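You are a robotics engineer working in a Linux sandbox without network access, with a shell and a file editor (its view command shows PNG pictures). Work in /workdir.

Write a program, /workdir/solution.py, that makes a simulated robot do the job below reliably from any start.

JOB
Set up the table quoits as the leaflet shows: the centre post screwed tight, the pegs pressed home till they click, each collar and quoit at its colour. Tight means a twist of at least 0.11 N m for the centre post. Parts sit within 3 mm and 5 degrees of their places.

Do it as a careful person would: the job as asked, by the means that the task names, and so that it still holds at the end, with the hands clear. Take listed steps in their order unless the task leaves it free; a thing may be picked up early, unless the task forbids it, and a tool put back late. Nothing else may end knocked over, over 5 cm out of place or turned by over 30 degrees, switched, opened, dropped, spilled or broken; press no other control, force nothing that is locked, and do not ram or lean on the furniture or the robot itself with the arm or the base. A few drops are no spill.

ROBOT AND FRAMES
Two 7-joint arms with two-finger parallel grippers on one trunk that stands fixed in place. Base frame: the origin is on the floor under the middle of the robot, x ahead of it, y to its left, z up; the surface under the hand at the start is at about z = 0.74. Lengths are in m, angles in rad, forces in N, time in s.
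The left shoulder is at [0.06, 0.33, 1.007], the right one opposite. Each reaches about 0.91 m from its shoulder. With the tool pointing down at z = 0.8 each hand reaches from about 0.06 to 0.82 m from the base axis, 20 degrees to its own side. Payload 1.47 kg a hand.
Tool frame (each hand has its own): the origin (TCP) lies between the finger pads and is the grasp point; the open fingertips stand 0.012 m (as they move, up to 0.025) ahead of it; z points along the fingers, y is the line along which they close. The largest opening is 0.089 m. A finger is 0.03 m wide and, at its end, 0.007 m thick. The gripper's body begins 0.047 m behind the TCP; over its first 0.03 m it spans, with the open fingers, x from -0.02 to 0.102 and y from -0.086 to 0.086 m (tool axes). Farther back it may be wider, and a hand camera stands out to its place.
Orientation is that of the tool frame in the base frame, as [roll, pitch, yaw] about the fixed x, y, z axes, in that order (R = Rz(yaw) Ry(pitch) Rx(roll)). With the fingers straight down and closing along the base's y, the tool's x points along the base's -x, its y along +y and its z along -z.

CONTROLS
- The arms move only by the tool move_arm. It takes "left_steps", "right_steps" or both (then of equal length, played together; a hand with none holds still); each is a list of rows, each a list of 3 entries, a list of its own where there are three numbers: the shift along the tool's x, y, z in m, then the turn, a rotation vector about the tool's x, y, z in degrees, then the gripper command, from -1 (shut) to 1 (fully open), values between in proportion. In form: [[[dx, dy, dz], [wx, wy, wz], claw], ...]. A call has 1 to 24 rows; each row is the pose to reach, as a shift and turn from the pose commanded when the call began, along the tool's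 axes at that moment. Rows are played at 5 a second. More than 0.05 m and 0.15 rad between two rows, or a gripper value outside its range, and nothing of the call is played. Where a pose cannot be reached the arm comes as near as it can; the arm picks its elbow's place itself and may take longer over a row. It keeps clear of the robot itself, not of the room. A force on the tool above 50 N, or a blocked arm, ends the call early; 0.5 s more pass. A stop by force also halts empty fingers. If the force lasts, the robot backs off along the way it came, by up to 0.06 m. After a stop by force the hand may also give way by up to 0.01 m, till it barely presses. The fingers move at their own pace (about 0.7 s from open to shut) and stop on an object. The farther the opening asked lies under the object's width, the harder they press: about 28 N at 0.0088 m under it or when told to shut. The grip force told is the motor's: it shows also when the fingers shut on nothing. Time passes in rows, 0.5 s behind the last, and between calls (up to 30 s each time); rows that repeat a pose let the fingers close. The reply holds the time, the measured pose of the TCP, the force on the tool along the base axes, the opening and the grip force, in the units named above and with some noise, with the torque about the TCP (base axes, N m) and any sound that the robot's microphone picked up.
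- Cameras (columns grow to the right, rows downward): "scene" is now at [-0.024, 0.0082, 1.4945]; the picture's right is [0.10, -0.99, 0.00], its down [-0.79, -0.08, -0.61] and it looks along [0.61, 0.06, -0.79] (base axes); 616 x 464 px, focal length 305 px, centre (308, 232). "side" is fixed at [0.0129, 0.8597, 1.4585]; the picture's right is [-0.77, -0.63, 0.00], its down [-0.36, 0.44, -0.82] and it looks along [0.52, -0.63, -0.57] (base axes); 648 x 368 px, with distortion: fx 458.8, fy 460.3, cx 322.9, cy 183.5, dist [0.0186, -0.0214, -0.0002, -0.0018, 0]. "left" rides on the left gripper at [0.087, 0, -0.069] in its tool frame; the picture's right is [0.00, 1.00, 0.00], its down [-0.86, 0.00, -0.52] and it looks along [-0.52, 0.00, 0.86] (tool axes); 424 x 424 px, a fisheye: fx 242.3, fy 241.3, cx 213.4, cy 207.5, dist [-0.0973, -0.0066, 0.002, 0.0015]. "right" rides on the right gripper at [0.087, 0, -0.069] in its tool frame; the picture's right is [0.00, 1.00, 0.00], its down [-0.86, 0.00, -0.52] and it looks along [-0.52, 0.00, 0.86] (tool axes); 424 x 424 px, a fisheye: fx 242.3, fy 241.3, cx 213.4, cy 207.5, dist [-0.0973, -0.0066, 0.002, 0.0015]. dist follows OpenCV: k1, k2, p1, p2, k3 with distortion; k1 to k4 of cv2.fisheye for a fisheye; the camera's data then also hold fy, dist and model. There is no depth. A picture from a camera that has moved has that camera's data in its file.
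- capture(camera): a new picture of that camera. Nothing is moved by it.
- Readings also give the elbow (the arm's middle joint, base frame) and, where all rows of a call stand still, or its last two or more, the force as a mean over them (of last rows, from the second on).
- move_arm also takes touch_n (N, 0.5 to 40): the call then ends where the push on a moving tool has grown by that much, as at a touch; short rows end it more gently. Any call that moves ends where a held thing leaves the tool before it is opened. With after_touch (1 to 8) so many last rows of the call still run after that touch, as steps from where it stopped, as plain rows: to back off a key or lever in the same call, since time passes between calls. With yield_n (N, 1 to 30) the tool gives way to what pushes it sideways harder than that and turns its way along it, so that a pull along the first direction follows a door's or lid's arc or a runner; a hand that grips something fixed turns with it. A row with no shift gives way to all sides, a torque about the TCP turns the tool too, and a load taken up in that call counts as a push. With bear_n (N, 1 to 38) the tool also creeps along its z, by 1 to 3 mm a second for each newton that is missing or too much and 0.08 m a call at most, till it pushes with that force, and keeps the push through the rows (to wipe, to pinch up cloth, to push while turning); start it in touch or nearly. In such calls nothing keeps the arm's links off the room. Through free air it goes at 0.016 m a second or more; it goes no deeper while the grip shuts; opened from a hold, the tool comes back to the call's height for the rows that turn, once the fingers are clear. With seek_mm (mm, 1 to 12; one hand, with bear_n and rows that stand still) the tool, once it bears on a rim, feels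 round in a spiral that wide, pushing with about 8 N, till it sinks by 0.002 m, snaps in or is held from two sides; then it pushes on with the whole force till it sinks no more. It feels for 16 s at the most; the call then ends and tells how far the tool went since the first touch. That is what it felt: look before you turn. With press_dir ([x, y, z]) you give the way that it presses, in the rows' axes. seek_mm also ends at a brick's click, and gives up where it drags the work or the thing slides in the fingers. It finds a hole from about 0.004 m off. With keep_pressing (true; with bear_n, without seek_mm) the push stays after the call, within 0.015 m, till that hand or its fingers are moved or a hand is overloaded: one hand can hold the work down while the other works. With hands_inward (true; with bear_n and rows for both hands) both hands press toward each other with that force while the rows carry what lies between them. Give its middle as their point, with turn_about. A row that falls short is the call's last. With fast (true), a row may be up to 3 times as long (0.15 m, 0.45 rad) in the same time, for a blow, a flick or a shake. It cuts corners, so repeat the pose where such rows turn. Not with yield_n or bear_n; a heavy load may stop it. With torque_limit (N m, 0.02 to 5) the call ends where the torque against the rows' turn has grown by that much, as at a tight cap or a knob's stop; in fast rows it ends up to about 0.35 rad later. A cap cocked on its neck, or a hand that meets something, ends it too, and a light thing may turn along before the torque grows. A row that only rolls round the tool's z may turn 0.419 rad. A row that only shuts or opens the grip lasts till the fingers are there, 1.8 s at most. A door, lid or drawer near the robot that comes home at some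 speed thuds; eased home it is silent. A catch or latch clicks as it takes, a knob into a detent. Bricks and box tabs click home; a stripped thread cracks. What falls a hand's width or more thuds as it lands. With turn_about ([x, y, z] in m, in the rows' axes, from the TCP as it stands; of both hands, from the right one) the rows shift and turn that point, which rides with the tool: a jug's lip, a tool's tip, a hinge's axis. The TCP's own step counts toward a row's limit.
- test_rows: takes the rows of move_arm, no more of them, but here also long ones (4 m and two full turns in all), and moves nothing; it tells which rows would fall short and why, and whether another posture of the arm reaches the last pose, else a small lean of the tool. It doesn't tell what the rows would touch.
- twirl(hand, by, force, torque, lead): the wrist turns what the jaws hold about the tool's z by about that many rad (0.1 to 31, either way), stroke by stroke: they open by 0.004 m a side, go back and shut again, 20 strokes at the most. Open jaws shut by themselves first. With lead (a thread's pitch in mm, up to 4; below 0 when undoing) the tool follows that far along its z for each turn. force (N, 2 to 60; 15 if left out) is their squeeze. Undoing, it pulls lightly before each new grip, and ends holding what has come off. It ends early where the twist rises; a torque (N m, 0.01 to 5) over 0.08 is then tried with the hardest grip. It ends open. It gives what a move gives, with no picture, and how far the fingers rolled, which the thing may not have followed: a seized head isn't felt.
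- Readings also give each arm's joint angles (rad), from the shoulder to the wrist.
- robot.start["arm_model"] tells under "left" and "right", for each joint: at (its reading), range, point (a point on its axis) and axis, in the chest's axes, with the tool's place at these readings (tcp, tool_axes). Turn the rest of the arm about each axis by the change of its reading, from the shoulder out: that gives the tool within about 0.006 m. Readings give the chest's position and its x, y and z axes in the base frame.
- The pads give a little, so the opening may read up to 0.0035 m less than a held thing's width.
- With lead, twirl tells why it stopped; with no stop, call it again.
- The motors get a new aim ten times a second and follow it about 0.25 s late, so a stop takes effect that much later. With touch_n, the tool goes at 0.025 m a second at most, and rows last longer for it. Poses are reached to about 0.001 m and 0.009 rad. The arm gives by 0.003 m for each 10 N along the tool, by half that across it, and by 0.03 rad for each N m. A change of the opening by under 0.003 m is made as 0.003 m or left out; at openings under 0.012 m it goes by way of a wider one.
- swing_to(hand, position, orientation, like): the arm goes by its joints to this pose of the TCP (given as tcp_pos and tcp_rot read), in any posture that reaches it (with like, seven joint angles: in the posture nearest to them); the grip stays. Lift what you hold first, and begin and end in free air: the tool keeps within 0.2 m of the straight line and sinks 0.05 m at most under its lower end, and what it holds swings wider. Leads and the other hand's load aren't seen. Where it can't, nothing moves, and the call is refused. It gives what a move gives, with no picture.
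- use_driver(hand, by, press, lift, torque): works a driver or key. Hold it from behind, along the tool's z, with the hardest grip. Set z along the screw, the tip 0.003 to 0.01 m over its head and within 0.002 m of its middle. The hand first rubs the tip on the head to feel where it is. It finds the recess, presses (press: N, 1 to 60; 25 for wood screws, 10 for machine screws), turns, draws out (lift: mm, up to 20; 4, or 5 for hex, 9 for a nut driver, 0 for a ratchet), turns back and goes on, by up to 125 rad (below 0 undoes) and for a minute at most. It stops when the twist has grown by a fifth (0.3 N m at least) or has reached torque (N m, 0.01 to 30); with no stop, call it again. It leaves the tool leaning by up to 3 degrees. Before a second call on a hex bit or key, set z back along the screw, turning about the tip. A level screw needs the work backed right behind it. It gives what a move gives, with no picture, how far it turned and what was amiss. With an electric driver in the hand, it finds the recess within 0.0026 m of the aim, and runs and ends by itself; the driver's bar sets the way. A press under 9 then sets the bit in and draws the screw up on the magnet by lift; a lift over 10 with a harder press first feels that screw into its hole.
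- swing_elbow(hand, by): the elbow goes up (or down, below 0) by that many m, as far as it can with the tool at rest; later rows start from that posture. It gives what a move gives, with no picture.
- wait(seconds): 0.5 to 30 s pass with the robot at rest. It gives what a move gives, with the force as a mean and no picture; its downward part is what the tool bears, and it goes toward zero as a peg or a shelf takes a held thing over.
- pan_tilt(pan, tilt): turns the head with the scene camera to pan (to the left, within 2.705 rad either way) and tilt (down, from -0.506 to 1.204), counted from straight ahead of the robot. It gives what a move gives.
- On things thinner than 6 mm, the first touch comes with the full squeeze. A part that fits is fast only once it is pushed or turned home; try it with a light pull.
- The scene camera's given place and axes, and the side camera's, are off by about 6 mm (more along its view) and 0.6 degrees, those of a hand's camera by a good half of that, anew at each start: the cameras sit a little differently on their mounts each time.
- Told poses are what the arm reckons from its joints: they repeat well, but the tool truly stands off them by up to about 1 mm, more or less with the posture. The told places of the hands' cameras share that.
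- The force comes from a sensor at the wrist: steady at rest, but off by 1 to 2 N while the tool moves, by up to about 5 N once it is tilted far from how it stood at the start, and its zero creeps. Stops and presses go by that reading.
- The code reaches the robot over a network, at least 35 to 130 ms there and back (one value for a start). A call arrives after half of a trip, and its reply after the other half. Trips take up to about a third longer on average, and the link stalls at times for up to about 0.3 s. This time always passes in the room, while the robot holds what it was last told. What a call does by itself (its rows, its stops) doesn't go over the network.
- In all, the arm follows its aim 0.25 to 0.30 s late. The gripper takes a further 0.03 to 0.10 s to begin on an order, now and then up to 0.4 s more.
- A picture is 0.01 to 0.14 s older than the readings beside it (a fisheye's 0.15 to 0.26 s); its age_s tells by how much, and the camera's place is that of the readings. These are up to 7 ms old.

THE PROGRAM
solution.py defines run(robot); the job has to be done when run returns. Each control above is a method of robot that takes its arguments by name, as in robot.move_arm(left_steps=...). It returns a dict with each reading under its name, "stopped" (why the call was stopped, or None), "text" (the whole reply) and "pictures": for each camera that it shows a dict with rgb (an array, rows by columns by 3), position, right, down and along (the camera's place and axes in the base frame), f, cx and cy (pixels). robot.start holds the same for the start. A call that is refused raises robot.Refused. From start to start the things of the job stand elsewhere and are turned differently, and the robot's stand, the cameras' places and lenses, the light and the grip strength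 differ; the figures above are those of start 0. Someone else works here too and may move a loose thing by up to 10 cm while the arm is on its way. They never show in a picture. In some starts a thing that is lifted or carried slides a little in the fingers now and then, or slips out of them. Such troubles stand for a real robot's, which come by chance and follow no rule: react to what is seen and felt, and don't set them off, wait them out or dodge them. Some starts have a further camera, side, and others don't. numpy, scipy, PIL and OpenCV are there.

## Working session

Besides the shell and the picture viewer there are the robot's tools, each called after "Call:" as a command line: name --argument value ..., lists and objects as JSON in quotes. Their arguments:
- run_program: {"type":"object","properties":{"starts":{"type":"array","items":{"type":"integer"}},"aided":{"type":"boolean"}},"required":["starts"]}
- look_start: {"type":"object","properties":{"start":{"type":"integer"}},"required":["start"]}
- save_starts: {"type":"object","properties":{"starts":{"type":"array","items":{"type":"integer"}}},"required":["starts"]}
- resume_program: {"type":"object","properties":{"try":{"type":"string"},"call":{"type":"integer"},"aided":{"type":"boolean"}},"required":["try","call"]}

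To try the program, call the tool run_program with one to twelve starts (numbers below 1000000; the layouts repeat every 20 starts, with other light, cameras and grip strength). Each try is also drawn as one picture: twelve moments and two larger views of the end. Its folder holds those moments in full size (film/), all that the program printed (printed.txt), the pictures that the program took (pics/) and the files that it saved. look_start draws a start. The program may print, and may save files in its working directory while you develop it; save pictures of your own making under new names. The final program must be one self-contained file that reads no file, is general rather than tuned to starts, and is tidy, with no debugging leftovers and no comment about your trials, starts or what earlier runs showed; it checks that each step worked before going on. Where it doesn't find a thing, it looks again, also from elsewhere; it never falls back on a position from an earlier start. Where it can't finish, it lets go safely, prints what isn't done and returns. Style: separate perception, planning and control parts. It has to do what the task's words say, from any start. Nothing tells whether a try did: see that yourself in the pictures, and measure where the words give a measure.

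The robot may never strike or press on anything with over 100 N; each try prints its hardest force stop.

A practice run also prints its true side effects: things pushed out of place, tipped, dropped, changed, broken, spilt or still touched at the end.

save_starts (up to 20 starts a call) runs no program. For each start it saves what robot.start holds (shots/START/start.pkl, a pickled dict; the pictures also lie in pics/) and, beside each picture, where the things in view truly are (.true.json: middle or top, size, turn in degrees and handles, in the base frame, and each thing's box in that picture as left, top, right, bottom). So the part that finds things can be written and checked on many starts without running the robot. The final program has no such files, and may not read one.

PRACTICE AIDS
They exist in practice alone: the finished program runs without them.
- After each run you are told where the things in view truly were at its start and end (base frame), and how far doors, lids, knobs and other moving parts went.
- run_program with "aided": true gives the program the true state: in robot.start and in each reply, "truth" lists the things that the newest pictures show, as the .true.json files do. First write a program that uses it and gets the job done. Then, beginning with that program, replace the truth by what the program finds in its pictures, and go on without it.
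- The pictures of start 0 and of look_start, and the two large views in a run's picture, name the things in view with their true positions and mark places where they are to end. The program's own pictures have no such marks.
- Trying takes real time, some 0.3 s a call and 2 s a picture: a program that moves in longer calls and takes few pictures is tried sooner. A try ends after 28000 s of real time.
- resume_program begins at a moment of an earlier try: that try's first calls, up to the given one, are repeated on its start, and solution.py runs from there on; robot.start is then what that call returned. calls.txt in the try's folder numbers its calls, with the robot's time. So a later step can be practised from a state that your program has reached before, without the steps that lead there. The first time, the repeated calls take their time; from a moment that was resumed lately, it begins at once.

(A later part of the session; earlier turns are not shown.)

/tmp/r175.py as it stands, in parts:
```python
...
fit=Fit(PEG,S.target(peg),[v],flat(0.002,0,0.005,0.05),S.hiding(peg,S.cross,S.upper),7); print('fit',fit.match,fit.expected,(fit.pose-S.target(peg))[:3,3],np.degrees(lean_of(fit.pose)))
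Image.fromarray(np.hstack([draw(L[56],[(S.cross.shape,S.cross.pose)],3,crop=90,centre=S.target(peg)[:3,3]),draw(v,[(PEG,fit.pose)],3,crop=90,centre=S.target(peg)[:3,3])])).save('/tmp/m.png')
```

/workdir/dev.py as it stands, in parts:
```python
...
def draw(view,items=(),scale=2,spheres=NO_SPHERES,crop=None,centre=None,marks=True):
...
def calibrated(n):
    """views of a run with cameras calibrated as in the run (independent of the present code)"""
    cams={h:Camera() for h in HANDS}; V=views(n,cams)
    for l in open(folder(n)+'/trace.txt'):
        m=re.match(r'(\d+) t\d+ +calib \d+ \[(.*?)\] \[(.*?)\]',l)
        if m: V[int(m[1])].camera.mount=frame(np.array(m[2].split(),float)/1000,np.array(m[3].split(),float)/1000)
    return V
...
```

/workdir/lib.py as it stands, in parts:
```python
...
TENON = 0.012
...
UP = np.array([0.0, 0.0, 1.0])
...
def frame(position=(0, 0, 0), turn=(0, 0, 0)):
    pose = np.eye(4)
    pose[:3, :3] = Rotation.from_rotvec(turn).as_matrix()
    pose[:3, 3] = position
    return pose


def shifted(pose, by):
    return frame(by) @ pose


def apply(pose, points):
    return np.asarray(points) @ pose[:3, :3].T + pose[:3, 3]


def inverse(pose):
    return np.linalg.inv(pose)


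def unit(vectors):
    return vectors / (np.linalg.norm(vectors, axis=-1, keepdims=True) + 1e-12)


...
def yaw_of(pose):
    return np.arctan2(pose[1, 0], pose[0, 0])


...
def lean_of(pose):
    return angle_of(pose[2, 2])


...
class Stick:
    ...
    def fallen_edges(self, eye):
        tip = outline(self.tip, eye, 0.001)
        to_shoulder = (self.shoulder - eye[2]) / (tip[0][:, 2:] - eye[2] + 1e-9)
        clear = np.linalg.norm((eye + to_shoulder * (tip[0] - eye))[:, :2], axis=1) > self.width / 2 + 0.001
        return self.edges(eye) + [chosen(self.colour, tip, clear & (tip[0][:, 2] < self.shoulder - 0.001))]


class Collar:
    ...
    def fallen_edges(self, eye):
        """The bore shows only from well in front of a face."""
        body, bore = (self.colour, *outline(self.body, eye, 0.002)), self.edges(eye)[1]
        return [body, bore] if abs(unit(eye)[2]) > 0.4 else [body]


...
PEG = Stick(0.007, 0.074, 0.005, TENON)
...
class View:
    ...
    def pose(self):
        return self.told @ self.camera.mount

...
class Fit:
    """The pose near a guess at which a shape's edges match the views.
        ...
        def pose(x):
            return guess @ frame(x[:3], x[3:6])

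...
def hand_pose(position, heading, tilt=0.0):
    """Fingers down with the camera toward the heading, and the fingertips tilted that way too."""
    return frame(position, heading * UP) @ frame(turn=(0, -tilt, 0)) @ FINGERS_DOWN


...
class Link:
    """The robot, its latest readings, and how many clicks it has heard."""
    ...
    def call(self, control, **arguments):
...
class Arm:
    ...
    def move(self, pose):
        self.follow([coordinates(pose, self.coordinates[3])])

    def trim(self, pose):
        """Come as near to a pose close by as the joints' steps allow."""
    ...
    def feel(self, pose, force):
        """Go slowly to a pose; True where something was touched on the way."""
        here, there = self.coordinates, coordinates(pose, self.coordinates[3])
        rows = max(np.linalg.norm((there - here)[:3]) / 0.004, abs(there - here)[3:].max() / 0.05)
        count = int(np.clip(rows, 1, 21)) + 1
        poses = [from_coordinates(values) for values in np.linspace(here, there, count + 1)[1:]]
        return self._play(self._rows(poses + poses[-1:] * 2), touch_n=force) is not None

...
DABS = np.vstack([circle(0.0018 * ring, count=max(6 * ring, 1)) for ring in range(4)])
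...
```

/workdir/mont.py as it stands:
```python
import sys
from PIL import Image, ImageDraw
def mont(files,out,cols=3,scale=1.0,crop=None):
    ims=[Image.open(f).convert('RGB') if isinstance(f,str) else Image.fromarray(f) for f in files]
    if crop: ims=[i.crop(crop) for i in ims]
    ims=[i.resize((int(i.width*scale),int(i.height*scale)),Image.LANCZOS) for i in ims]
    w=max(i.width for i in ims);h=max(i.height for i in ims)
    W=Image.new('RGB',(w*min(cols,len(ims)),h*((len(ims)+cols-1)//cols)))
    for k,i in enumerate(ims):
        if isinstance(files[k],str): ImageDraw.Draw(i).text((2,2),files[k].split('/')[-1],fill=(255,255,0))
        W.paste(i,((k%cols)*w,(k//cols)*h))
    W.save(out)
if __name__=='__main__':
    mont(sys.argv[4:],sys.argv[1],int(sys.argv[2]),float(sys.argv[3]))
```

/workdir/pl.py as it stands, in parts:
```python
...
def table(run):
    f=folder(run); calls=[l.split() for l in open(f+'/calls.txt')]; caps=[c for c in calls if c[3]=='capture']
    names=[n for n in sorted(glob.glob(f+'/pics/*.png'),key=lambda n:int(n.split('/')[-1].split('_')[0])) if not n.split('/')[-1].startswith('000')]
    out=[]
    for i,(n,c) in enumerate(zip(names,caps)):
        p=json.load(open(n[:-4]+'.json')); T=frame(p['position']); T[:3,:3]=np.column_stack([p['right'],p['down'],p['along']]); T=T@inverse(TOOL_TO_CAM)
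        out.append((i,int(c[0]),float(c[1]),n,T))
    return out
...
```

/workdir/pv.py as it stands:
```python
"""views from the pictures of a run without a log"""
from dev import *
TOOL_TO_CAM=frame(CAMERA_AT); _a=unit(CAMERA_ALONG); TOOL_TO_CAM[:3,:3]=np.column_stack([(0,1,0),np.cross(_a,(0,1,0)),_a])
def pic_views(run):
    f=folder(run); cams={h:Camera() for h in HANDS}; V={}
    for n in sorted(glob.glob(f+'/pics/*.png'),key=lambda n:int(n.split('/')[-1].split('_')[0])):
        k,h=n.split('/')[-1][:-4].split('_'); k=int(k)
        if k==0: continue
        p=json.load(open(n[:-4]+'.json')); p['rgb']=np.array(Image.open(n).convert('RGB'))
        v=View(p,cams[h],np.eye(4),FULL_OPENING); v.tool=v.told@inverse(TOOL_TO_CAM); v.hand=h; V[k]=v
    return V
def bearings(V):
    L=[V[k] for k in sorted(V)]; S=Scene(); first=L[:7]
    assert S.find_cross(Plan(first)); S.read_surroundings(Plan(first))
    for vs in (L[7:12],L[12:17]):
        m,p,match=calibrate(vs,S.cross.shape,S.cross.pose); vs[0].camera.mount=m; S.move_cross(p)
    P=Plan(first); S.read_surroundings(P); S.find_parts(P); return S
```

```bash
cd /workdir
cat lib.py > solution.py; cat >> solution.py <<'EOF'


np.set_printoptions(precision=4, suppress=True, linewidth=200)
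def show(link, arm, tag):
    r = link.readings
    T = r.get('truth'); T = T['things'] if isinstance(T, dict) else (T or [])
    pegs = [t for t in T if 'peg' in t['name'] and np.linalg.norm(np.array(t['centre'])[:2] - arm.pose[:2, 3]) < 0.04]
    bar = [t for t in T if 'upper' in t['name']]
    print(tag, arm.pose[:3, 3], round(np.degrees(yaw_of(arm.pose))), 'lean', round(180 - np.degrees(lean_of(arm.pose)), 1), 'F', arm.force, 'w', arm.opening, [(t['centre'], t['tilt'], apply(inverse(arm.pose), t['centre'])) for t in pegs], [(t['centre'][:2], t['yaw']) for t in bar])
def run(robot):
    link = Link(robot); arm = Arm(link, 'left'); arm.asked = 0.0
    link.call('capture', camera='left'); show(link, arm, 'start')
    T = link.readings.get('truth'); T = T['things'] if isinstance(T, dict) else (T or [])
    print([t for t in T if 'peg' in t['name'] and np.linalg.norm(np.array(t['centre'])[:2] - arm.pose[:2, 3]) < 0.04])
EOF
```

```text
(no output)
```

Call:
resume_program --try "061_start175" --call 299 --aided true

```text
start 175: the program ran to its end; ended at 559 s after 1 calls; force stops 0; side effects: quoit peg0 is still touched; picture: runs/064_start175/film.png
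truly, at the start (base frame, m): lower cross bar middle [0.605, 0.0, 0.757], turned -90.0 degrees; upper cross bar middle [0.475, 0.315, 0.758], turned -90.0 degrees; red collar middle [0.59, 0.258, 0.754], turned 0.0 degrees; red quoit middle [0.618, -0.451, 0.753], turned -6.0 degrees; blue collar middle [0.578, 0.457, 0.752], turned 104.0 degrees; blue quoit middle [0.492, -0.27, 0.753], turned 147.0 degrees; yellow collar middle [0.56, 0.207, 0.754], turned -90.0 degrees; yellow quoit middle [0.613, -0.337, 0.753], turned -101.0 degrees; green collar middle [0.56, 0.315, 0.754], turned -90.0 degrees; green quoit middle [0.486, -0.369, 0.753], turned -46.0 degrees; white collar middle [0.6, 0.37, 0.754], turned -136.0 degrees; white quoit middle [0.629, -0.254, 0.753], turned -101.0 degrees; centre post middle [0.645, 0.21, 0.79], turned -90.0 degrees; peg middle [0.645, 0.415, 0.788], turned -90.0 degrees; peg middle [0.645, 0.365, 0.788], turned -90.0 degrees; peg middle [0.645, 0.315, 0.788], turned -90.0 degrees
truly, at the end (base frame, m): lower cross bar middle [0.607, 0.003, 0.757], turned -91.0 degrees; upper cross bar middle [0.606, 0.003, 0.75], turned -1.0 degrees; red collar middle [0.59, 0.258, 0.754], turned 0.0 degrees; red quoit middle [0.618, -0.451, 0.753], turned -6.0 degrees; blue collar middle [0.578, 0.457, 0.752], turned 104.0 degrees; blue quoit middle [0.492, -0.27, 0.753], turned 147.0 degrees; yellow collar middle [0.56, 0.207, 0.754], turned -90.0 degrees; yellow quoit middle [0.613, -0.337, 0.753], turned -101.0 degrees; green collar middle [0.56, 0.315, 0.754], turned -90.0 degrees; green quoit middle [0.486, -0.369, 0.753], turned -46.0 degrees; white collar middle [0.6, 0.37, 0.754], turned -136.0 degrees; white quoit middle [0.629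, -0.254, 0.753], turned -101.0 degrees; centre post middle [0.607, 0.003, 0.802], turned -101.0 degrees; peg middle [0.514, 0.006, 0.831], turned -131.0 degrees; peg middle [0.697, 0.001, 0.785], turned -169.0 degrees; peg middle [0.605, -0.087, 0.785], turned -85.0 degrees
start [0.5135 0.0061 0.8543] -32 lean 0.2 F [-0.1  0.1  0.4] w 0.0136 [([0.514, 0.006, 0.831], 0, array([ 0.0004, -0.0001,  0.0233]))] [([0.606, 0.003], -1.0)]
[{'name': 'peg', 'centre': [0.514, 0.006, 0.831], 'size': [0.014, 0.014, 0.074], 'yaw': -131.0, 'tilt': 0, 'foot_top_z': [0.794, 0.868]}]
```

Call:
resume_program --try "061_start175" --call 307 --aided true

```text
start 175: the program ran to its end; ended at 572 s after 1 calls; force stops 0; side effects: quoit peg0 is still touched; picture: runs/065_start175/film.png
truly, at the start (base frame, m): lower cross bar middle [0.605, 0.0, 0.757], turned -90.0 degrees; upper cross bar middle [0.475, 0.315, 0.758], turned -90.0 degrees; red collar middle [0.59, 0.258, 0.754], turned 0.0 degrees; red quoit middle [0.618, -0.451, 0.753], turned -6.0 degrees; blue collar middle [0.578, 0.457, 0.752], turned 104.0 degrees; blue quoit middle [0.492, -0.27, 0.753], turned 147.0 degrees; yellow collar middle [0.56, 0.207, 0.754], turned -90.0 degrees; yellow quoit middle [0.613, -0.337, 0.753], turned -101.0 degrees; green collar middle [0.56, 0.315, 0.754], turned -90.0 degrees; green quoit middle [0.486, -0.369, 0.753], turned -46.0 degrees; white collar middle [0.6, 0.37, 0.754], turned -136.0 degrees; white quoit middle [0.629, -0.254, 0.753], turned -101.0 degrees; centre post middle [0.645, 0.21, 0.79], turned -90.0 degrees; peg middle [0.645, 0.415, 0.788], turned -90.0 degrees; peg middle [0.645, 0.365, 0.788], turned -90.0 degrees;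 peg middle [0.645, 0.315, 0.788], turned -90.0 degrees
truly, at the end (base frame, m): lower cross bar middle [0.607, 0.003, 0.757], turned -91.0 degrees; upper cross bar middle [0.606, 0.003, 0.75], turned -1.0 degrees; red collar middle [0.59, 0.258, 0.754], turned 0.0 degrees; red quoit middle [0.618, -0.451, 0.753], turned -6.0 degrees; blue collar middle [0.578, 0.457, 0.752], turned 104.0 degrees; blue quoit middle [0.492, -0.27, 0.753], turned 147.0 degrees; yellow collar middle [0.56, 0.207, 0.754], turned -90.0 degrees; yellow quoit middle [0.613, -0.337, 0.753], turned -101.0 degrees; green collar middle [0.56, 0.315, 0.754], turned -90.0 degrees; green quoit middle [0.486, -0.369, 0.753], turned -46.0 degrees; white collar middle [0.6, 0.37, 0.754], turned -136.0 degrees; white quoit middle [0.629, -0.254, 0.753], turned -101.0 degrees; centre post middle [0.607, 0.003, 0.802], turned -101.0 degrees; peg middle [0.514, 0.007, 0.797], turned -131.0 degrees; peg middle [0.697, 0.001, 0.785], turned -169.0 degrees; peg middle [0.605, -0.087, 0.785], turned -85.0 degrees
start [0.5131 0.0065 0.8202] -32 lean 0.2 F [-0.1  0.4  1.1] w 0.0136 [([0.514, 0.007, 0.797], 1, array([ 0.0004, -0.0009,  0.0232]))] [([0.606, 0.003], -1.0)]
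[{'name': 'peg', 'centre': [0.514, 0.007, 0.797], 'size': [0.014, 0.014, 0.074], 'yaw': -131.0, 'tilt': 1, 'foot_top_z': [0.76, 0.834]}]
```

Call:
resume_program --try "061_start175" --call 405 --aided true

```text
start 175: the program ran to its end; ended at 708 s after 1 calls; force stops 0; side effects: quoit peg0 is still touched; picture: runs/066_start175/film.png
truly, at the start (base frame, m): lower cross bar middle [0.605, 0.0, 0.757], turned -90.0 degrees; upper cross bar middle [0.475, 0.315, 0.758], turned -90.0 degrees; red collar middle [0.59, 0.258, 0.754], turned 0.0 degrees; red quoit middle [0.618, -0.451, 0.753], turned -6.0 degrees; blue collar middle [0.578, 0.457, 0.752], turned 104.0 degrees; blue quoit middle [0.492, -0.27, 0.753], turned 147.0 degrees; yellow collar middle [0.56, 0.207, 0.754], turned -90.0 degrees; yellow quoit middle [0.613, -0.337, 0.753], turned -101.0 degrees; green collar middle [0.56, 0.315, 0.754], turned -90.0 degrees; green quoit middle [0.486, -0.369, 0.753], turned -46.0 degrees; white collar middle [0.6, 0.37, 0.754], turned -136.0 degrees; white quoit middle [0.629, -0.254, 0.753], turned -101.0 degrees; centre post middle [0.645, 0.21, 0.79], turned -90.0 degrees; peg middle [0.645, 0.415, 0.788], turned -90.0 degrees; peg middle [0.645, 0.365, 0.788], turned -90.0 degrees; peg middle [0.645, 0.315, 0.788], turned -90.0 degrees
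truly, at the end (base frame, m): lower cross bar middle [0.607, 0.003, 0.757], turned -91.0 degrees; upper cross bar middle [0.607, 0.002, 0.75], turned -1.0 degrees; red collar middle [0.59, 0.258, 0.754], turned 0.0 degrees; red quoit middle [0.618, -0.451, 0.753], turned -6.0 degrees; blue collar middle [0.578, 0.457, 0.752], turned 104.0 degrees; blue quoit middle [0.492, -0.27, 0.753], turned 147.0 degrees; yellow collar middle [0.56, 0.207, 0.754], turned -90.0 degrees; yellow quoit middle [0.613, -0.337, 0.753], turned -101.0 degrees; green collar middle [0.56, 0.315, 0.754], turned -90.0 degrees; green quoit middle [0.486, -0.369, 0.753], turned -46.0 degrees; white collar middle [0.6, 0.37, 0.754], turned -136.0 degrees; white quoit middle [0.629, -0.254, 0.753], turned -101.0 degrees; centre post middle [0.607, 0.003, 0.802], turned -101.0 degrees; peg middle [0.512, 0.001, 0.797], turned -131.0 degrees; peg middle [0.697, 0.001, 0.785], turned -169.0 degrees; peg middle [0.605, -0.087, 0.785], turned -85.0 degrees
start [0.5117 0.0013 0.8183] -32 lean 0.3 F [-0.3  0.3  1. ] w 0.0136 [([0.512, 0.001, 0.797], 13, array([0.0003, 0.0001, 0.0213]))] [([0.607, 0.002], -1.0)]
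[{'name': 'peg', 'centre': [0.512, 0.001, 0.797], 'size': [0.014, 0.014, 0.074], 'yaw': -131.0, 'tilt': 13, 'foot_top_z': [0.759, 0.835]}]
```

```bash
cd /workdir
cat lib.py > solution.py; cat >> solution.py <<'EOF'


np.set_printoptions(precision=1, suppress=True, linewidth=200)
def show(link, arm, tag, goal):
    r = link.readings
    T = r.get('truth'); T = T['things'] if isinstance(T, dict) else (T or [])
    pegs = [t for t in T if 'peg' in t['name'] and np.linalg.norm(np.array(t['centre'])[:2] - arm.pose[:2, 3]) < 0.04]
    bar = [t for t in T if 'upper' in t['name']]
    t = pegs[0]
    open('out.txt', 'a').write('%s %s F %s peg %s T%d in %s bar %s\n' % (tag, 1000 * (arm.pose - goal)[:3, 3], arm.force, 1000 * (np.array(t['centre']) - (0.5165, 0.0046, 0.785)), t['tilt'], 1000 * apply(inverse(arm.pose), t['centre']), bar[0]['centre'][:2]))
def run(robot):
    link = Link(robot); arm = Arm(link, 'left'); arm.asked = 0.0
    link.call('capture', camera='left')
    goal = hand_pose((0.5135, 0.0061, 0.8082), yaw_of(arm.pose), 0.0)
    for offset in DABS[1:22]:
        above = shifted(goal, offset + (TENON + 0.005) * UP)
        arm.move(above); arm.trim(above)
        show(link, arm, '   up', goal)
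        arm.feel(shifted(goal, offset - 0.001 * UP), 4)
        show(link, arm, str(1000 * offset[:2]), goal)
        if arm.pose[2, 3] < goal[2, 3] + 0.008: break
EOF
```

```text
(no output)
```

Call:
resume_program --try "061_start175" --call 307 --aided true

```text
start 175: the program ran to its end; ended at 662 s after 66 calls; force stops 0; side effects: quoit peg0 is still touched; picture: runs/067_start175/film.png
truly, at the start (base frame, m): lower cross bar middle [0.605, 0.0, 0.757], turned -90.0 degrees; upper cross bar middle [0.475, 0.315, 0.758], turned -90.0 degrees; red collar middle [0.59, 0.258, 0.754], turned 0.0 degrees; red quoit middle [0.618, -0.451, 0.753], turned -6.0 degrees; blue collar middle [0.578, 0.457, 0.752], turned 104.0 degrees; blue quoit middle [0.492, -0.27, 0.753], turned 147.0 degrees; yellow collar middle [0.56, 0.207, 0.754], turned -90.0 degrees; yellow quoit middle [0.613, -0.337, 0.753], turned -101.0 degrees; green collar middle [0.56, 0.315, 0.754], turned -90.0 degrees; green quoit middle [0.486, -0.369, 0.753], turned -46.0 degrees; white collar middle [0.6, 0.37, 0.754], turned -136.0 degrees; white quoit middle [0.629, -0.254, 0.753], turned -101.0 degrees; centre post middle [0.645, 0.21, 0.79], turned -90.0 degrees; peg middle [0.645, 0.415, 0.788], turned -90.0 degrees; peg middle [0.645, 0.365, 0.788], turned -90.0 degrees; peg middle [0.645, 0.315, 0.788], turned -90.0 degrees
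truly, at the end (base frame, m): lower cross bar middle [0.607, 0.003, 0.757], turned -91.0 degrees; upper cross bar middle [0.607, 0.002, 0.75], turned -1.0 degrees; red collar middle [0.59, 0.258, 0.754], turned 0.0 degrees; red quoit middle [0.618, -0.451, 0.753], turned -6.0 degrees; blue collar middle [0.578, 0.457, 0.752], turned 104.0 degrees; blue quoit middle [0.492, -0.27, 0.753], turned 147.0 degrees; yellow collar middle [0.56, 0.207, 0.754], turned -90.0 degrees; yellow quoit middle [0.613, -0.337, 0.753], turned -101.0 degrees; green collar middle [0.56, 0.315, 0.754], turned -90.0 degrees; green quoit middle [0.486, -0.369, 0.753], turned -46.0 degrees; white collar middle [0.6, 0.37, 0.754], turned -136.0 degrees; white quoit middle [0.629, -0.254, 0.753], turned -101.0 degrees; centre post middle [0.607, 0.003, 0.802], turned -101.0 degrees; peg middle [0.519, 0.01, 0.797], turned -131.0 degrees; peg middle [0.697, 0.001, 0.785], turned -169.0 degrees; peg middle [0.605, -0.087, 0.785], turned -85.0 degrees
```

```bash
cd /workdir; cat runs/067_start175/out.txt
```

```text
   up [ 2.   0.  17.2] F [-0.2  0.2  0.1] peg [-0.5  1.4 17. ] T1 in [ 0.4 -0.1 23.4] bar [0.606, 0.003]
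[1.8 0. ] [ 2.1  0.  11.9] F [ 0.1 -0.2  0.4] peg [-0.5  1.4 12. ] T3 in [ 0.3 -0.1 23.1] bar [0.606, 0.003]
   up [ 0.7  1.2 16.3] F [-0.1 -0.2  0.2] peg [-2.5  3.4 17. ] T3 in [-0.4 -0.5 22.5] bar [0.606, 0.003]
[0.9 1.6] [ 0.9  0.8 11.8] F [0.  0.  0.1] peg [-1.5  2.4 12. ] T3 in [ 0.5 -0.4 23. ] bar [0.606, 0.003]
   up [-0.6  2.2 16.7] F [-0.1 -0.1  0. ] peg [-3.5  4.4 17. ] T3 in [-0.4 -0.6 22.9] bar [0.606, 0.003]
[-0.9  1.6] [-1.8  2.  11.9] F [-0.1  0.1  0.7] peg [-4.5  4.4 12. ] T4 in [-0.3 -0.9 23.1] bar [0.607, 0.002]
   up [-1.7  0.4 17.1] F [ 0.1 -0.1  0.2] peg [-4.5  2.4 17. ] T4 in [ 0.  -0.6 23.3] bar [0.607, 0.002]
[-1.8  0. ] [-1.6  0.6 11.7] F [0.3 0.  0.6] peg [-4.5  2.4 12. ] T4 in [ 0.  -0.3 22.9] bar [0.607, 0.002]
   up [-1.1 -2.  17.1] F [-0.1  0.1  0.2] peg [-3.5  0.4 17. ] T4 in [-0.1 -1.2 23.3] bar [0.607, 0.002]
[-0.9 -1.6] [-0.7 -1.6 12. ] F [0.2 0.3 0.4] peg [-3.5  0.4 12. ] T4 in [-0.3 -0.7 23.2] bar [0.607, 0.002]
   up [ 0.5 -1.8 17.2] F [-0.2  0.   0.3] peg [-1.5  0.4 17. ] T5 in [ 0.5 -1.  23.4] bar [0.607, 0.002]
[ 0.9 -1.6] [ 0.7 -2.4 11.7] F [-0.2  0.2  0.7] peg [-1.5 -0.6 12. ] T5 in [ 0.5 -0.5 22.9] bar [0.607, 0.002]
   up [ 3.7  0.1 17. ] F [-0.1  0.   0.4] peg [ 0.5  2.4 17. ] T5 in [-0.5 -0.8 23.2] bar [0.607, 0.002]
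[3.6 0. ] [ 4.   0.3 11.4] F [-0.1  0.   0.2] peg [ 1.5  1.4 12. ] T6 in [ 0.7 -0.1 22.6] bar [0.607, 0.002]
   up [ 3.1  1.9 17.4] F [0. 0. 0.] peg [ 0.5  4.4 18. ] T6 in [-0.2 -0.9 22.6] bar [0.607, 0.002]
[3.1 1.8] [ 2.8  1.9 11.7] F [0.2 0.  0.6] peg [ 0.5  4.4 12. ] T6 in [ 0.1 -1.1 22.9] bar [0.607, 0.002]
   up [ 1.6  2.5 17. ] F [-0.1  0.2  0.4] peg [-0.5  4.4 18. ] T6 in [ 0.5 -0.8 22.2] bar [0.607, 0.002]
[1.8 3.1] [ 2.1  2.7 11.6] F [-0.1  0.1  0.6] peg [-0.5  4.4 12. ] T6 in [ 0.1 -0.4 22.8] bar [0.607, 0.002]
   up [-0.1  3.8 17. ] F [-0.2  0.   0.1] peg [-2.5  6.4 18. ] T7 in [ 0.1 -1.2 22.2] bar [0.607, 0.002]
[0.  3.6] [-0.2  4.1 11.7] F [-0.2  0.1  0.9] peg [-2.5  6.4 12. ] T7 in [ 0.3 -1.  22.9] bar [0.607, 0.002]
   up [-1.7  2.7 17.5] F [-0.1  0.2  0.3] peg [-4.5  4.4 18. ] T7 in [-0.  -0.3 22.7] bar [0.607, 0.002]
[-1.8  3.1] [-1.2  2.5 11.5] F [-0.4  0.1  0.3] peg [-3.5  4.4 12. ] T7 in [ 0.3 -0.7 22.7] bar [0.607, 0.002]
   up [-3.6  1.6 17.6] F [0.  0.1 0.2] peg [-6.5  3.4 18. ] T7 in [-0.2 -0.3 22.8] bar [0.607, 0.002]
[-3.1  1.8] [-3.3  1.5 11.5] F [0.  0.  0.5] peg [-5.5  3.4 12. ] T7 in [ 0.4 -0.8 22.7] bar [0.607, 0.002]
   up [-3.4  0.4 16.4] F [-0.3  0.   0.1] peg [-6.5  2.4 17. ] T8 in [-0.1 -0.3 22.6] bar [0.607, 0.002]
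[-3.6  0. ] [-3.4  0.4 11.6] F [-0.3  0.1  0. ] peg [-6.5  2.4 12. ] T9 in [-0.1 -0.3 22.8] bar [0.607, 0.002]
   up [-3.7 -1.9 16.7] F [-0.2  0.1 -0.1] peg [-6.5  0.4 17. ] T8 in [-0.3 -0.8 22.9] bar [0.607, 0.002]
[-3.1 -1.8] [-2.9 -2.4 11.5] F [-0.3 -0.1  0.4] peg [-5.5 -0.6 12. ] T8 in [ 0.1 -0.5 22.7] bar [0.607, 0.002]
   up [-1.8 -3.  16.8] F [0.1 0.  0.2] peg [-4.5 -1.6 18. ] T8 in [ 0.3 -0.1 22. ] bar [0.607, 0.002]
[-1.8 -3.1] [-1.3 -2.7 11.2] F [-0.1  0.   0.7] peg [-3.5 -0.6 12. ] T9 in [ 0.3 -0.9 22.4] bar [0.607, 0.002]
   up [ 0.1 -3.7 17. ] F [-0.1  0.1  0. ] peg [-2.5 -1.6 18. ] T9 in [ 0.1 -0.8 22.2] bar [0.607, 0.002]
[-0.  -3.6] [ 0.5 -3.9 11.2] F [0.1 0.  0.4] peg [-2.5 -1.6 12. ] T9 in [-0.3 -0.8 22.4] bar [0.607, 0.002]
   up [ 1.5 -2.8 17. ] F [-0.2  0.1  0. ] peg [-0.5 -0.6 18. ] T9 in [ 0.4 -1.1 22.2] bar [0.607, 0.002]
[ 1.8 -3.1] [ 2.  -2.8 10.8] F [-0.2  0.   0.4] peg [-0.5 -0.6 12. ] T10 in [ 0.  -0.9 22. ] bar [0.607, 0.002]
   up [ 2.4 -1.8 16.9] F [-0.1  0.1  0.1] peg [ 0.5  0.4 18. ] T10 in [ 0.5 -1.2 22.1] bar [0.607, 0.002]
[ 3.1 -1.8] [ 3.2 -1.8 10.5] F [-0.4  0.1  0.5] peg [ 0.5  0.4 12. ] T10 in [-0.2 -0.8 21.7] bar [0.607, 0.002]
   up [ 5.2 -0.2 16.7] F [-0.1  0.   0. ] peg [ 2.5  1.4 18. ] T10 in [ 0.2 -0.3 21.9] bar [0.607, 0.002]
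[5.4 0. ] [ 5.6  0.2 10.9] F [-0.2  0.   0.3] peg [ 3.5  2.4 12. ] T11 in [ 0.4 -1.1 22.1] bar [0.607, 0.002]
   up [ 4.6  1.7 16.8] F [-0.2  0.1  0. ] peg [ 1.5  3.4 18. ] T11 in [ 0. -0. 22.] bar [0.607, 0.002]
[5.1 1.8] [ 4.7  0.9 10.7] F [0.2 0.  0.3] peg [ 2.5  3.4 12. ] T12 in [ 0.4 -1.2 21.9] bar [0.607, 0.002]
   up [ 4.4  3.4 16.7] F [ 0.  -0.1  0. ] peg [ 1.5  5.4 18. ] T11 in [-0.3 -0.5 21.9] bar [0.607, 0.002]
[4.1 3.5] [ 5.1  3.1 10.9] F [-0.1 -0.1  0. ] peg [ 2.5  5.4 12. ] T11 in [-0.2 -0.9 22.1] bar [0.607, 0.002]
```

```bash
cd /workdir
cat dev.py | head -40
python3 - <<'EOF'
from pl import *
import glob
for f in sorted(glob.glob('runs/06[01]_start*')):
    run=f.split('/')[-1].replace('start','')
    R=table(run); out=[]
    for (i,c,t,n,T),(i2,c2,*_) in zip(R,R[1:]):
        if 0.845<T[2,3]<0.865 and abs(T[1,3])<0.2 and i>30 and c2-c>12 and c2-c<200: out.append(c2-c)
    print(run,out)
EOF
```

```text
import pickle, json, glob, time, sys
import numpy as np, cv2
from PIL import Image
from replay import *
from mont import mont
np.set_printoptions(precision=4,suppress=True,linewidth=200)
def draw(view,items=(),scale=2,spheres=NO_SPHERES,crop=None,centre=None,marks=True):
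    im=cv2.resize(np.clip(view.rgb*150,0,255).astype(np.uint8),None,fx=scale,fy=scale,interpolation=cv2.INTER_CUBIC)
    allp=[]
    for shape,pose in items:
        for g in shape.edges(apply(inverse(pose),view.pose[:3,3])):
            if not len(g[1]): continue
            X=apply(pose,g[1]); s=view.sees(X,spheres)
            for uv,k in zip(view.project(X),s):
                if marks: cv2.circle(im,tuple(int(round(v)) for v in (uv+.5)*scale-.5),1,(255,0,255) if k else (90,90,255),-1)
                allp.append(uv)
        if marks:
            e=Edges(view,shape,pose,2,spheres)
            for uv in e.targets: cv2.circle(im,tuple(int(round(v)) for v in (uv+.5)*scale-.5),1,(0,255,0),-1)
    if crop:
        c=(np.clip(np.mean(allp,0) if centre is None else view.project(np.array(centre)),crop,424-crop)*scale).astype(int); r=int(crop*scale); im=im[c[1]-r:c[1]+r,c[0]-r:c[0]+r]
    return im
def ps(T): return '%s yaw %.1f lean %.1f'%(T[:3,3],np.degrees(yaw_of(T)),np.degrees(lean_of(T)))
def gray(a): return np.repeat(np.clip(a*255,0,255).astype(np.uint8)[...,None],3,2)
def top(a): return np.ascontiguousarray(a[::-1,::-1])
def run_views(n):
    """views of a run with calibrated cameras"""
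    j=replay(n,45); V=views(n,{h:j.arms[h].camera for h in HANDS}); return j,V
import re
def calibrated(n):
    """views of a run with cameras calibrated as in the run (independent of the present code)"""
    cams={h:Camera() for h in HANDS}; V=views(n,cams)
    for l in open(folder(n)+'/trace.txt'):
        m=re.match(r'(\d+) t\d+ +calib \d+ \[(.*?)\] \[(.*?)\]',l)
        if m: V[int(m[1])].camera.mount=frame(np.array(m[2].split(),float)/1000,np.array(m[3].split(),float)/1000)
    return V
def events(n,pat):
    for l in open(folder(n)+'/trace.txt'):
        m=re.match(r'(\d+) t\d+ +'+pat,l)
        if m: yield int(m[1]),m,l
060_164 [16, 18, 16, 18]
060_165 [22, 18, 18, 22]
060_166 [22, 24, 17, 18]
060_167 [21, 19, 27, 17]
060_168 [17, 16, 17, 20]
060_169 [17, 19, 14, 16]
061_170 [21, 20, 18, 18]
061_171 [23, 20, 16]
061_172 [20, 16, 14]
061_173 [19, 25, 15, 15]
061_174 [19, 23, 20, 22]
061_175 [21, 19, 122, 25]
```

```bash
cd /workdir; cat > /tmp/r175b.py <<'EOF'
import sys; sys.path.insert(0,'/workdir')
from pl import *
V=pic_views('061_175'); S=bearings(V); L=[V[k] for k in sorted(V)]
class Whole:
    def __init__(s,u): s.u=u
    def edges(s,eye): return s.u.fallen_edges(eye)
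ims=[]
for i in (54,55,56):
    v=L[i]; v.opening=0.0135
    for x,z in ((0.0,0.022),(0.0004,0.0233)):
        held=frame((x,0,z),(np.pi,0,0))
        for name,sh in (('shaft',PEG),('whole',Whole(PEG))):
            out=[]
            for tag,sp,r in (('steady',(0.0007,0.0002,0.0005,0.003,0.01,0.003),3),('slid',(0.0007,0.0002,0.004,0.003,0.01,0.003),14),('aside',(0.005,0.0002,0.0005,0.003,0.01,0.003),18),('swung',(0.0007,0.0002,0.0003,0.003,0.1,0.003),10)):
                f=Fit(sh,v.tool@held,[v],sp,reach=r); h=inverse(v.tool)@f.pose
                out.append('%s x%.1f z%.1f foot%.1f m%.2f/%d'%(tag,h[0,3]*1e3,h[2,3]*1e3,apply(h,(0,0,-0.037))[0]*1e3,f.match,f.expected))
            print(i,z,name,' | '.join(out))
    ims.append(draw(v,[(Whole(PEG),v.tool@held)],5,crop=62,centre=apply(v.tool,(0,0,0.025))))
Image.fromarray(np.hstack(ims)).save('/tmp/m.png')
EOF
python3 /tmp/r175b.py; python3 /tmp/r175.py 2>&1 | head -8; python3 /tmp/r175b.py >/dev/null
```

```text
54 0.022 shaft steady x-0.4 z21.7 foot-0.3 m0.44/11 | slid x-0.0 z21.4 foot-0.0 m0.44/11 | aside x-1.2 z22.0 foot-1.2 m0.44/11 | swung x-0.1 z22.0 foot1.1 m0.44/11
54 0.022 whole steady x0.3 z21.6 foot0.8 m0.94/32 | slid x0.7 z21.3 foot1.0 m0.94/32 | aside x0.5 z21.5 foot0.9 m0.94/32 | swung x-0.2 z22.0 foot0.9 m0.88/34
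54 0.0233 shaft steady x-0.8 z22.2 foot-0.5 m0.44/11 | slid x0.4 z21.2 foot0.4 m0.40/10 | aside x-3.4 z23.2 foot-3.3 m0.44/11 | swung x-0.0 z23.2 foot4.3 m0.60/15
54 0.0233 whole steady x-0.2 z22.2 foot0.4 m0.91/33 | slid x0.9 z21.1 foot1.2 m0.94/32 | aside x-0.5 z22.5 foot0.1 m0.94/33 | swung x-1.2 z22.9 foot0.4 m0.88/34
55 0.022 shaft steady x1.1 z23.0 foot0.8 m0.32/14 | slid x-0.0 z24.6 foot-0.1 m0.56/16 | aside x4.1 z22.2 foot4.0 m0.56/18 | swung x0.1 z22.0 foot-4.8 m0.44/13
55 0.022 whole steady x1.8 z23.3 foot1.8 m0.97/34 | slid x0.5 z24.6 foot0.8 m0.95/37 | aside x2.9 z22.5 foot2.5 m0.94/33 | swung x2.2 z22.5 foot2.2 m0.82/33
55 0.0233 shaft steady x1.0 z23.9 foot0.8 m0.56/15 | slid x0.3 z24.4 foot0.3 m0.56/16 | aside x2.1 z23.4 foot2.0 m0.56/16 | swung x0.4 z23.3 foot-1.8 m0.48/13
55 0.0233 whole steady x1.3 z23.8 foot1.4 m0.94/34 | slid x0.8 z24.4 foot1.0 m0.94/34 | aside x1.9 z23.5 foot1.8 m0.97/34 | swung x1.5 z23.6 foot1.6 m0.97/34
56 0.022 shaft steady x0.1 z22.1 foot0.1 m0.12/10 | slid x-0.1 z24.6 foot-0.1 m0.64/16 | aside x4.0 z22.2 foot3.9 m0.64/18 | swung x0.1 z22.0 foot-4.4 m0.48/13
56 0.022 whole steady x1.8 z23.3 foot1.7 m1.00/34 | slid x0.5 z24.5 foot0.8 m0.97/36 | aside x2.9 z22.5 foot2.5 m1.00/33 | swung x2.5 z22.6 foot2.0 m1.00/32
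56 0.0233 shaft steady x0.9 z23.8 foot0.7 m0.60/15 | slid x0.3 z24.4 foot0.3 m0.64/16 | aside x1.9 z23.4 foot1.9 m0.64/16 | swung x0.4 z23.3 foot-1.7 m0.52/13
56 0.0233 whole steady x1.3 z23.8 foot1.4 m1.00/34 | slid x0.8 z24.3 foot1.0 m0.97/33 | aside x1.8 z23.5 foot1.8 m1.00/34 | swung x1.6 z23.6 foot1.6 m1.00/34
cross [0.6071 0.0027 0.75  ] yaw -1.1 lean 0.0
True [0.6466 0.4156 0.7879] yaw -0.0 lean 0.1
True [0.6463 0.4153 0.7881] yaw 0.0 lean 0.1
held [0.0021 0.     0.0195]
54 held [0.0021 0.     0.0195] axis [-0.0022  0.     -1.    ] foot [0.6464 0.4151 0.7711] tool [0.6443 0.4147 0.8277] 10
55 held [0.0021 0.0001 0.0234] axis [-0.0013 -0.     -1.    ] foot [0.519  0.0052 0.8552] tool [0.517  0.0064 0.9156] -31
    True [0.6071 0.0019 0.75  ] yaw -1.5 lean 0.0 seat [0.5172 0.0043 0.785 ]
56 held [0.0021 0.0001 0.0234] axis [-0.0013 -0.     -1.    ] foot [0.5152 0.0054 0.794 ] tool [0.5131 0.0067 0.8544] -32
```

View /tmp/m.png

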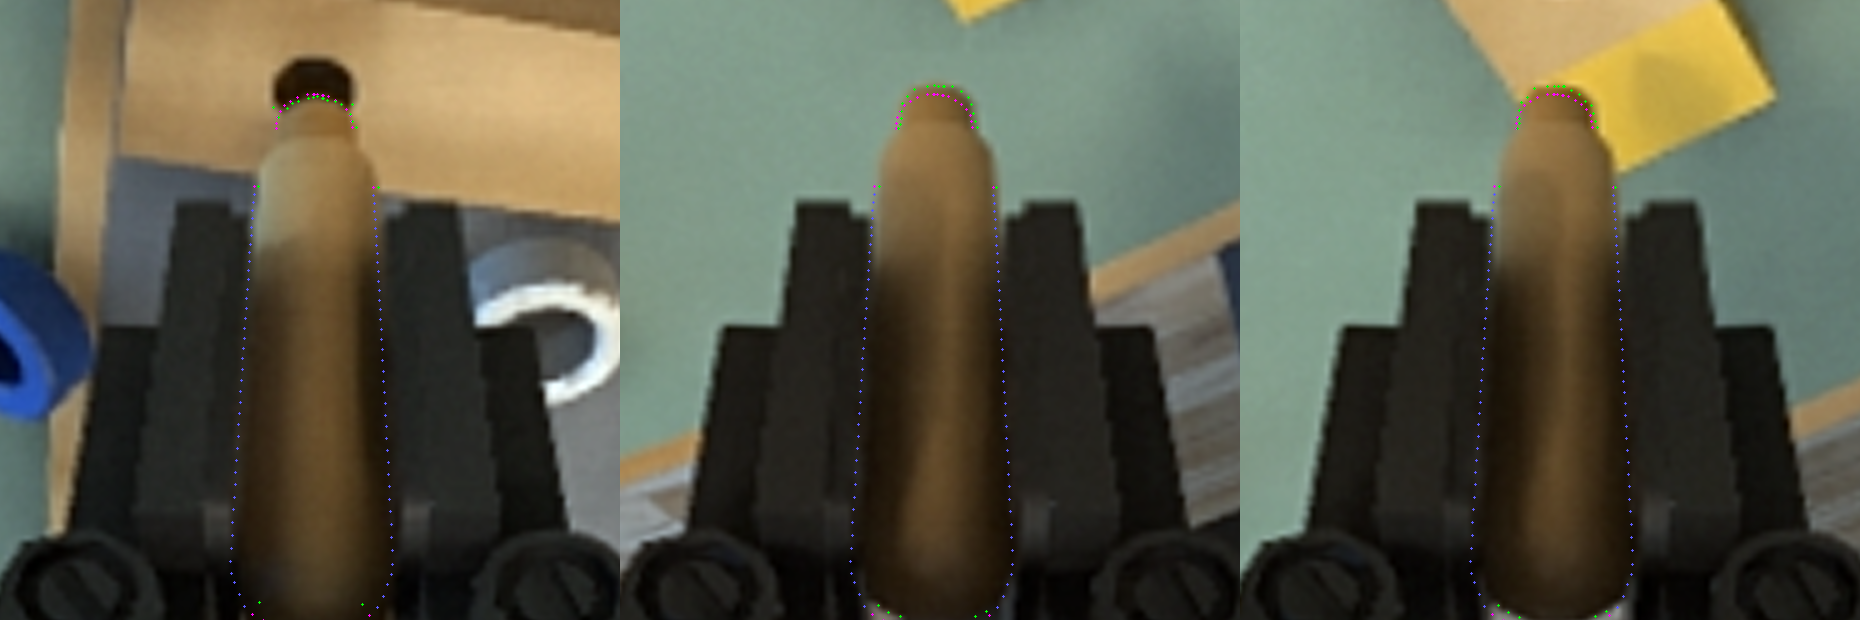

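```bash
cd /workdir
cat replay.py | head -60; for f in runs/0[3-5]*/trace.txt; do n=$(grep -c "GAUGE" $f); a=$(grep -c "INHAND peg" $f); [ $a -gt 0 ] && [ -d $(dirname $f)/pics ] && echo -n "$(dirname $f | cut -d/ -f2):$n/$a "; done
```

```text
"""replay.py RUN [upto]: run the current code against a run's recorded replies."""
import sys, pickle, glob, numpy as np
from PIL import Image
import dbg
from dbg import *
class Done(BaseException): pass
def folder(n): return glob.glob('/workdir/runs/'+(n.replace('_','_start').rjust(0) if isinstance(n,str) and '_' in n else '%03d_*'%int(n)))[0]
_files={}
def picture(f,i,c,p):
    if f not in _files:
        log=pickle.load(open(f+'/log.pkl','rb'))[1]
        names=sorted((n for n in glob.glob(f+'/pics/*.png') if '/000_' not in n),key=lambda n:int(n.split('/')[-1].split('_')[0]))
        calls=[k for k,e in enumerate(log,1) if e[0]=='capture']
        if len(names)!=len(calls): print('picture count differs',len(names),len(calls))
        _files[f]=dict(zip(calls,names))
    return dict(p,rgb=np.array(Image.open(_files[f][i]).convert('RGB')))
class Fake:
    class Refused(Exception): pass
    def __init__(s,n,upto=None):
        s.f=folder(n); s.start,s.log=pickle.load(open(s.f+'/log.pkl','rb')); s.i=0; s.upto=upto or len(s.log)
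    def __getattr__(s,name):
        def f(**k):
            if s.i>=s.upto: raise Done()
            n,a,r=s.log[s.i]; s.i+=1
            if n!=name or set(a)!=set(k): print('DIVERGED at',s.i,n,list(a),name,list(k)); raise Done()
            if isinstance(r,str): raise s.Refused(r)
            return dict(r,pictures={c:picture(s.f,s.i,c,p) for c,p in r['pictures'].items()})
        return f
def replay(n,upto=None,echo=False):
    dbg._STATE['echo']=echo; dbg._LOG.clear()
    try: dbg._run(dbg._Rec(Fake(n,upto)))
    except Done: pass
    return dbg._STATE['job']
def views(n,cams=None):
    """{call: (View, truth)} of a run"""
    f=folder(n); last,log=pickle.load(open(f+'/log.pkl','rb')); cams=cams or {h:Camera() for h in HANDS}; out={}
    for i,(name,k,r) in enumerate(log,1):
        if isinstance(r,str): continue
        if 'left_tcp_pos' in r: last=r
        if name=='capture' and k['camera'] in HANDS:
            h=k['camera']; T=frame(last[h+'_tcp_pos']); T[:3,:3]=Rotation.from_euler('xyz',last[h+'_tcp_rot']).as_matrix()
            v=View(picture(f,i,h,r['pictures'][h]),cams[h],T,last[h+'_gripper_width']); v.hand=h; t=r.get('truth'); v.truth=t['things'] if isinstance(t,dict) else t; out[i]=v
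    return out
if __name__=='__main__': replay(sys.argv[1],int(sys.argv[2]) if len(sys.argv)>2 else None,True)
030_start102:0/3 031_start102:0/1 032_start86:0/6 032_start87:0/3 032_start88:0/5 032_start89:0/5 032_start90:0/3 032_start91:0/3 040_start126:4/3 040_start128:4/3 040_start130:4/3 040_start131:4/4 042_start139:4/3 042_start145:4/5 049_start145:3/4 050_start139:2/2 051_start145:1/1 055_start149:4/3 055_start150:4/3 055_start156:4/3 055_start157:3/3 
```

```bash
cd /workdir; cat > /tmp/foot.py <<'EOF'
import sys; sys.path.insert(0,'/workdir')
from dev import *
class Whole:
    def __init__(s,u): s.edges=u.fallen_edges
rows=[]
for run in sys.argv[1:]:
    try: V=calibrated(run)
    except Exception as e: print(run,'skip',e); continue
    if all(np.allclose(v.camera.mount,np.eye(4)) for v in V.values()): print(run,'uncalibrated'); continue
    for c,v in V.items():
        if not (0.011<v.opening<0.0155 and v.truth): continue
        pegs=[t for t in v.truth if t['name']=='peg' and np.linalg.norm(apply(inverse(v.tool),t['centre'])[:2])<0.02 and abs(apply(inverse(v.tool),t['centre'])[2]-0.025)<0.03]
        if not pegs: continue
        t=pegs[0]; true=apply(inverse(v.tool),t['centre'])
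        if t['tilt']>20: continue
        guess=frame(t['centre']); h=inverse(v.tool)@guess; tilt=180-np.degrees(lean_of(v.tool))
        axis=unit(h[:3,2]*(1,0,1)); across=np.array([0,1.,0]); h[:3,:3]=np.column_stack([np.cross(across,axis),across,axis]); h[1,3]=0
        out=[]
        for dx in (0,0.003,-0.003):
            g=v.tool@h@frame((dx,0,0))
            f=Fit(Whole(PEG),g,[v],(0.001,0.0002,0.0003,0.003,0.06,0.003),reach=10)
            e=apply(inverse(v.tool@h)@f.pose,(0,0,-0.037))
            out.append('%5.1f m%.2f/%d'%(e[0]*1e3,f.match,f.expected))
        print(run,c,v.hand[0],'z%.3f tilt%2.0f'%(v.tool[2,3],tilt),'true',(true*1e3).round(1),'T',t['tilt'],' | '.join(out))
EOF
python3 /tmp/foot.py 032_86 032_88 032_89 040_126 040_128 040_130 040_131 042_139 042_145 055_149 055_150 055_156 055_157 2>&1 | awk '$4!~/z0.8[23]/' | cut -c1-140 | awk 'NR%2==0 || /tilt[1-9]/ || !/T 0/'
```

```text
032_86 265 l z0.917 tilt 0 true [-1.7 -0.4 21.9] T 0  -0.7 m0.97/30 |  -0.5 m1.00/33 |  -1.0 m0.97/30
032_86 325 l z0.924 tilt40 true [ 0.5 -0.2 36.7] T 1  -2.7 m0.88/69 |  -2.5 m0.83/69 |  -2.3 m0.88/68
032_88 223 l z0.916 tilt 0 true [-0.4  0.7 22.1] T 0   0.9 m0.81/26 |   1.0 m0.79/29 |   0.6 m0.77/26
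032_88 309 l z0.917 tilt 0 true [ 6.6 -0.4 11.9] T 0   1.1 m0.96/28 |   1.3 m0.96/28 |   0.9 m1.00/27
032_88 388 r z0.923 tilt40 true [ 3.4  0.4 34.7] T 2   2.3 m0.99/75 |   2.2 m0.96/78 |   2.4 m1.00/74
032_89 227 l z0.917 tilt 0 true [-1.1 -0.2 23.2] T 0  -0.6 m0.97/33 |  -0.8 m0.89/36 |  -0.8 m0.97/32
032_89 304 l z0.926 tilt32 true [-0.6 -0.2 38.5] T 0  -0.4 m0.89/71 |  -0.7 m0.93/73 |  -0.6 m0.91/68
040_126 238 l z0.917 tilt 0 true [ 0.7 -1.  19.9] T 1  -0.9 m0.89/36 |  -0.7 m0.89/35 |  -1.1 m0.94/34
040_128 202 l z0.916 tilt 0 true [ 0.1 -0.6 20.8] T 1  -0.1 m0.91/32 |   0.1 m0.97/31 |  -0.3 m0.93/30
040_128 262 l z0.917 tilt 0 true [-0.6 -0.3 22.4] T 0   0.9 m0.97/34 |   1.1 m0.94/34 |   0.6 m0.97/33
040_130 228 l z0.918 tilt20 true [-4.7  0.  22.4] T 0   1.2 m0.60/20 |   1.6 m0.52/20 |  -5.1 m0.52/22
040_130 268 l z0.917 tilt 0 true [ 1.3  0.2 22.5] T 0   1.3 m0.94/35 |   1.6 m0.97/35 |   1.0 m0.83/35
040_131 229 l z0.917 tilt 8 true [-1.7  1.1 23.8] T 0   1.4 m1.00/32 |   1.6 m1.00/32 |   1.2 m1.00/32
040_131 299 l z0.924 tilt40 true [ 1.4  0.3 36.1] T 1  -0.0 m0.96/68 |   0.3 m0.90/70 |  -0.3 m0.94/67
042_139 251 l z0.916 tilt 0 true [-1.6 -0.5 21.5] T 0  -1.3 m1.00/28 |  -1.0 m1.00/29 |  -1.5 m0.96/27
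042_139 285 l z0.917 tilt 0 true [-1.9 -0.2 22. ] T 1  -1.0 m1.00/28 |  -0.7 m1.00/29 |  -1.2 m1.00/27
042_145 233 l z0.916 tilt14 true [-3.7  1.  22. ] T 0  -0.2 m0.76/23 |   0.1 m0.80/23 |  -0.6 m0.80/23
042_145 272 l z0.916 tilt14 true [-3.9  0.2 20.5] T 0   0.0 m0.76/21 |   0.2 m0.76/21 |  -0.1 m0.76/21
042_145 311 l z0.917 tilt 0 true [-1.3  0.1 22.4] T 0  -1.2 m1.00/32 |  -1.0 m0.97/33 |  -1.4 m1.00/31
042_145 368 r z0.927 tilt32 true [-0.1  0.  37. ] T 0   0.5 m0.85/68 |   0.6 m0.81/70 |   0.4 m0.83/65
055_149 233 l z0.917 tilt 0 true [-0.3  0.3 22.2] T 0   0.8 m0.83/35 |   1.1 m0.80/35 |   0.5 m0.79/34
055_149 272 l z0.917 tilt 0 true [ 0.1 -0.3 22. ] T 0   0.4 m0.97/36 |   0.6 m0.94/35 |   0.1 m0.94/35
055_149 304 l z0.917 tilt 0 true [ 0.1  0.4 22.4] T 0   0.7 m0.78/36 |   1.0 m0.86/37 |   0.3 m0.74/35
055_150 246 l z0.918 tilt20 true [-6.3  0.1 22.2] T 0   0.0 m0.84/22 |   0.2 m0.92/23 |  -0.2 m0.84/22
055_150 248 l z0.856 tilt20 true [-6.4 -0.3 21.8] T 0   0.3 m0.76/21 |   0.5 m0.84/22 |  -4.0 m0.68/25
055_150 294 l z0.918 tilt 0 true [-2.  -0.  23.1] T 0  -0.1 m1.00/37 |   0.2 m1.00/35 |  -0.3 m1.00/33
055_150 333 l z0.917 tilt 0 true [-1.9  0.4 22.5] T 0  -0.4 m1.00/36 |  -0.2 m1.00/36 |  -0.7 m1.00/36
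055_156 213 l z0.916 tilt 0 true [-1.9 -0.9 22.5] T 0  -0.2 m0.93/29 |   0.1 m0.93/30 |  -0.5 m0.96/28
055_156 249 l z0.917 tilt 0 true [-0.2 -0.4 22.5] T 0  -0.1 m0.93/29 |   0.2 m0.94/31 |  -0.4 m0.90/29
055_156 338 l z0.917 tilt 0 true [-2.2 -0.  23.4] T 0   0.2 m1.00/30 |   0.5 m1.00/30 |  -0.0 m0.96/28
055_157 199 l z0.917 tilt 0 true [-0.7 -0.3 23.9] T 0   0.2 m0.97/34 |   0.5 m0.97/37 |   0.0 m0.97/34
055_157 234 l z0.916 tilt14 true [-3.4  0.1 21.2] T 0   0.2 m0.72/23 |   0.4 m0.72/23 |   0.0 m0.68/23
055_157 236 l z0.855 tilt14 true [-3.7 -0.2 21.4] T 0   0.4 m0.84/22 |   0.6 m0.84/22 |   0.2 m0.84/22
055_157 281 l z0.917 tilt 0 true [ 0.9  0.1 21.8] T 0   0.2 m0.94/33 |   0.4 m0.94/33 |  -0.1 m0.94/33
```

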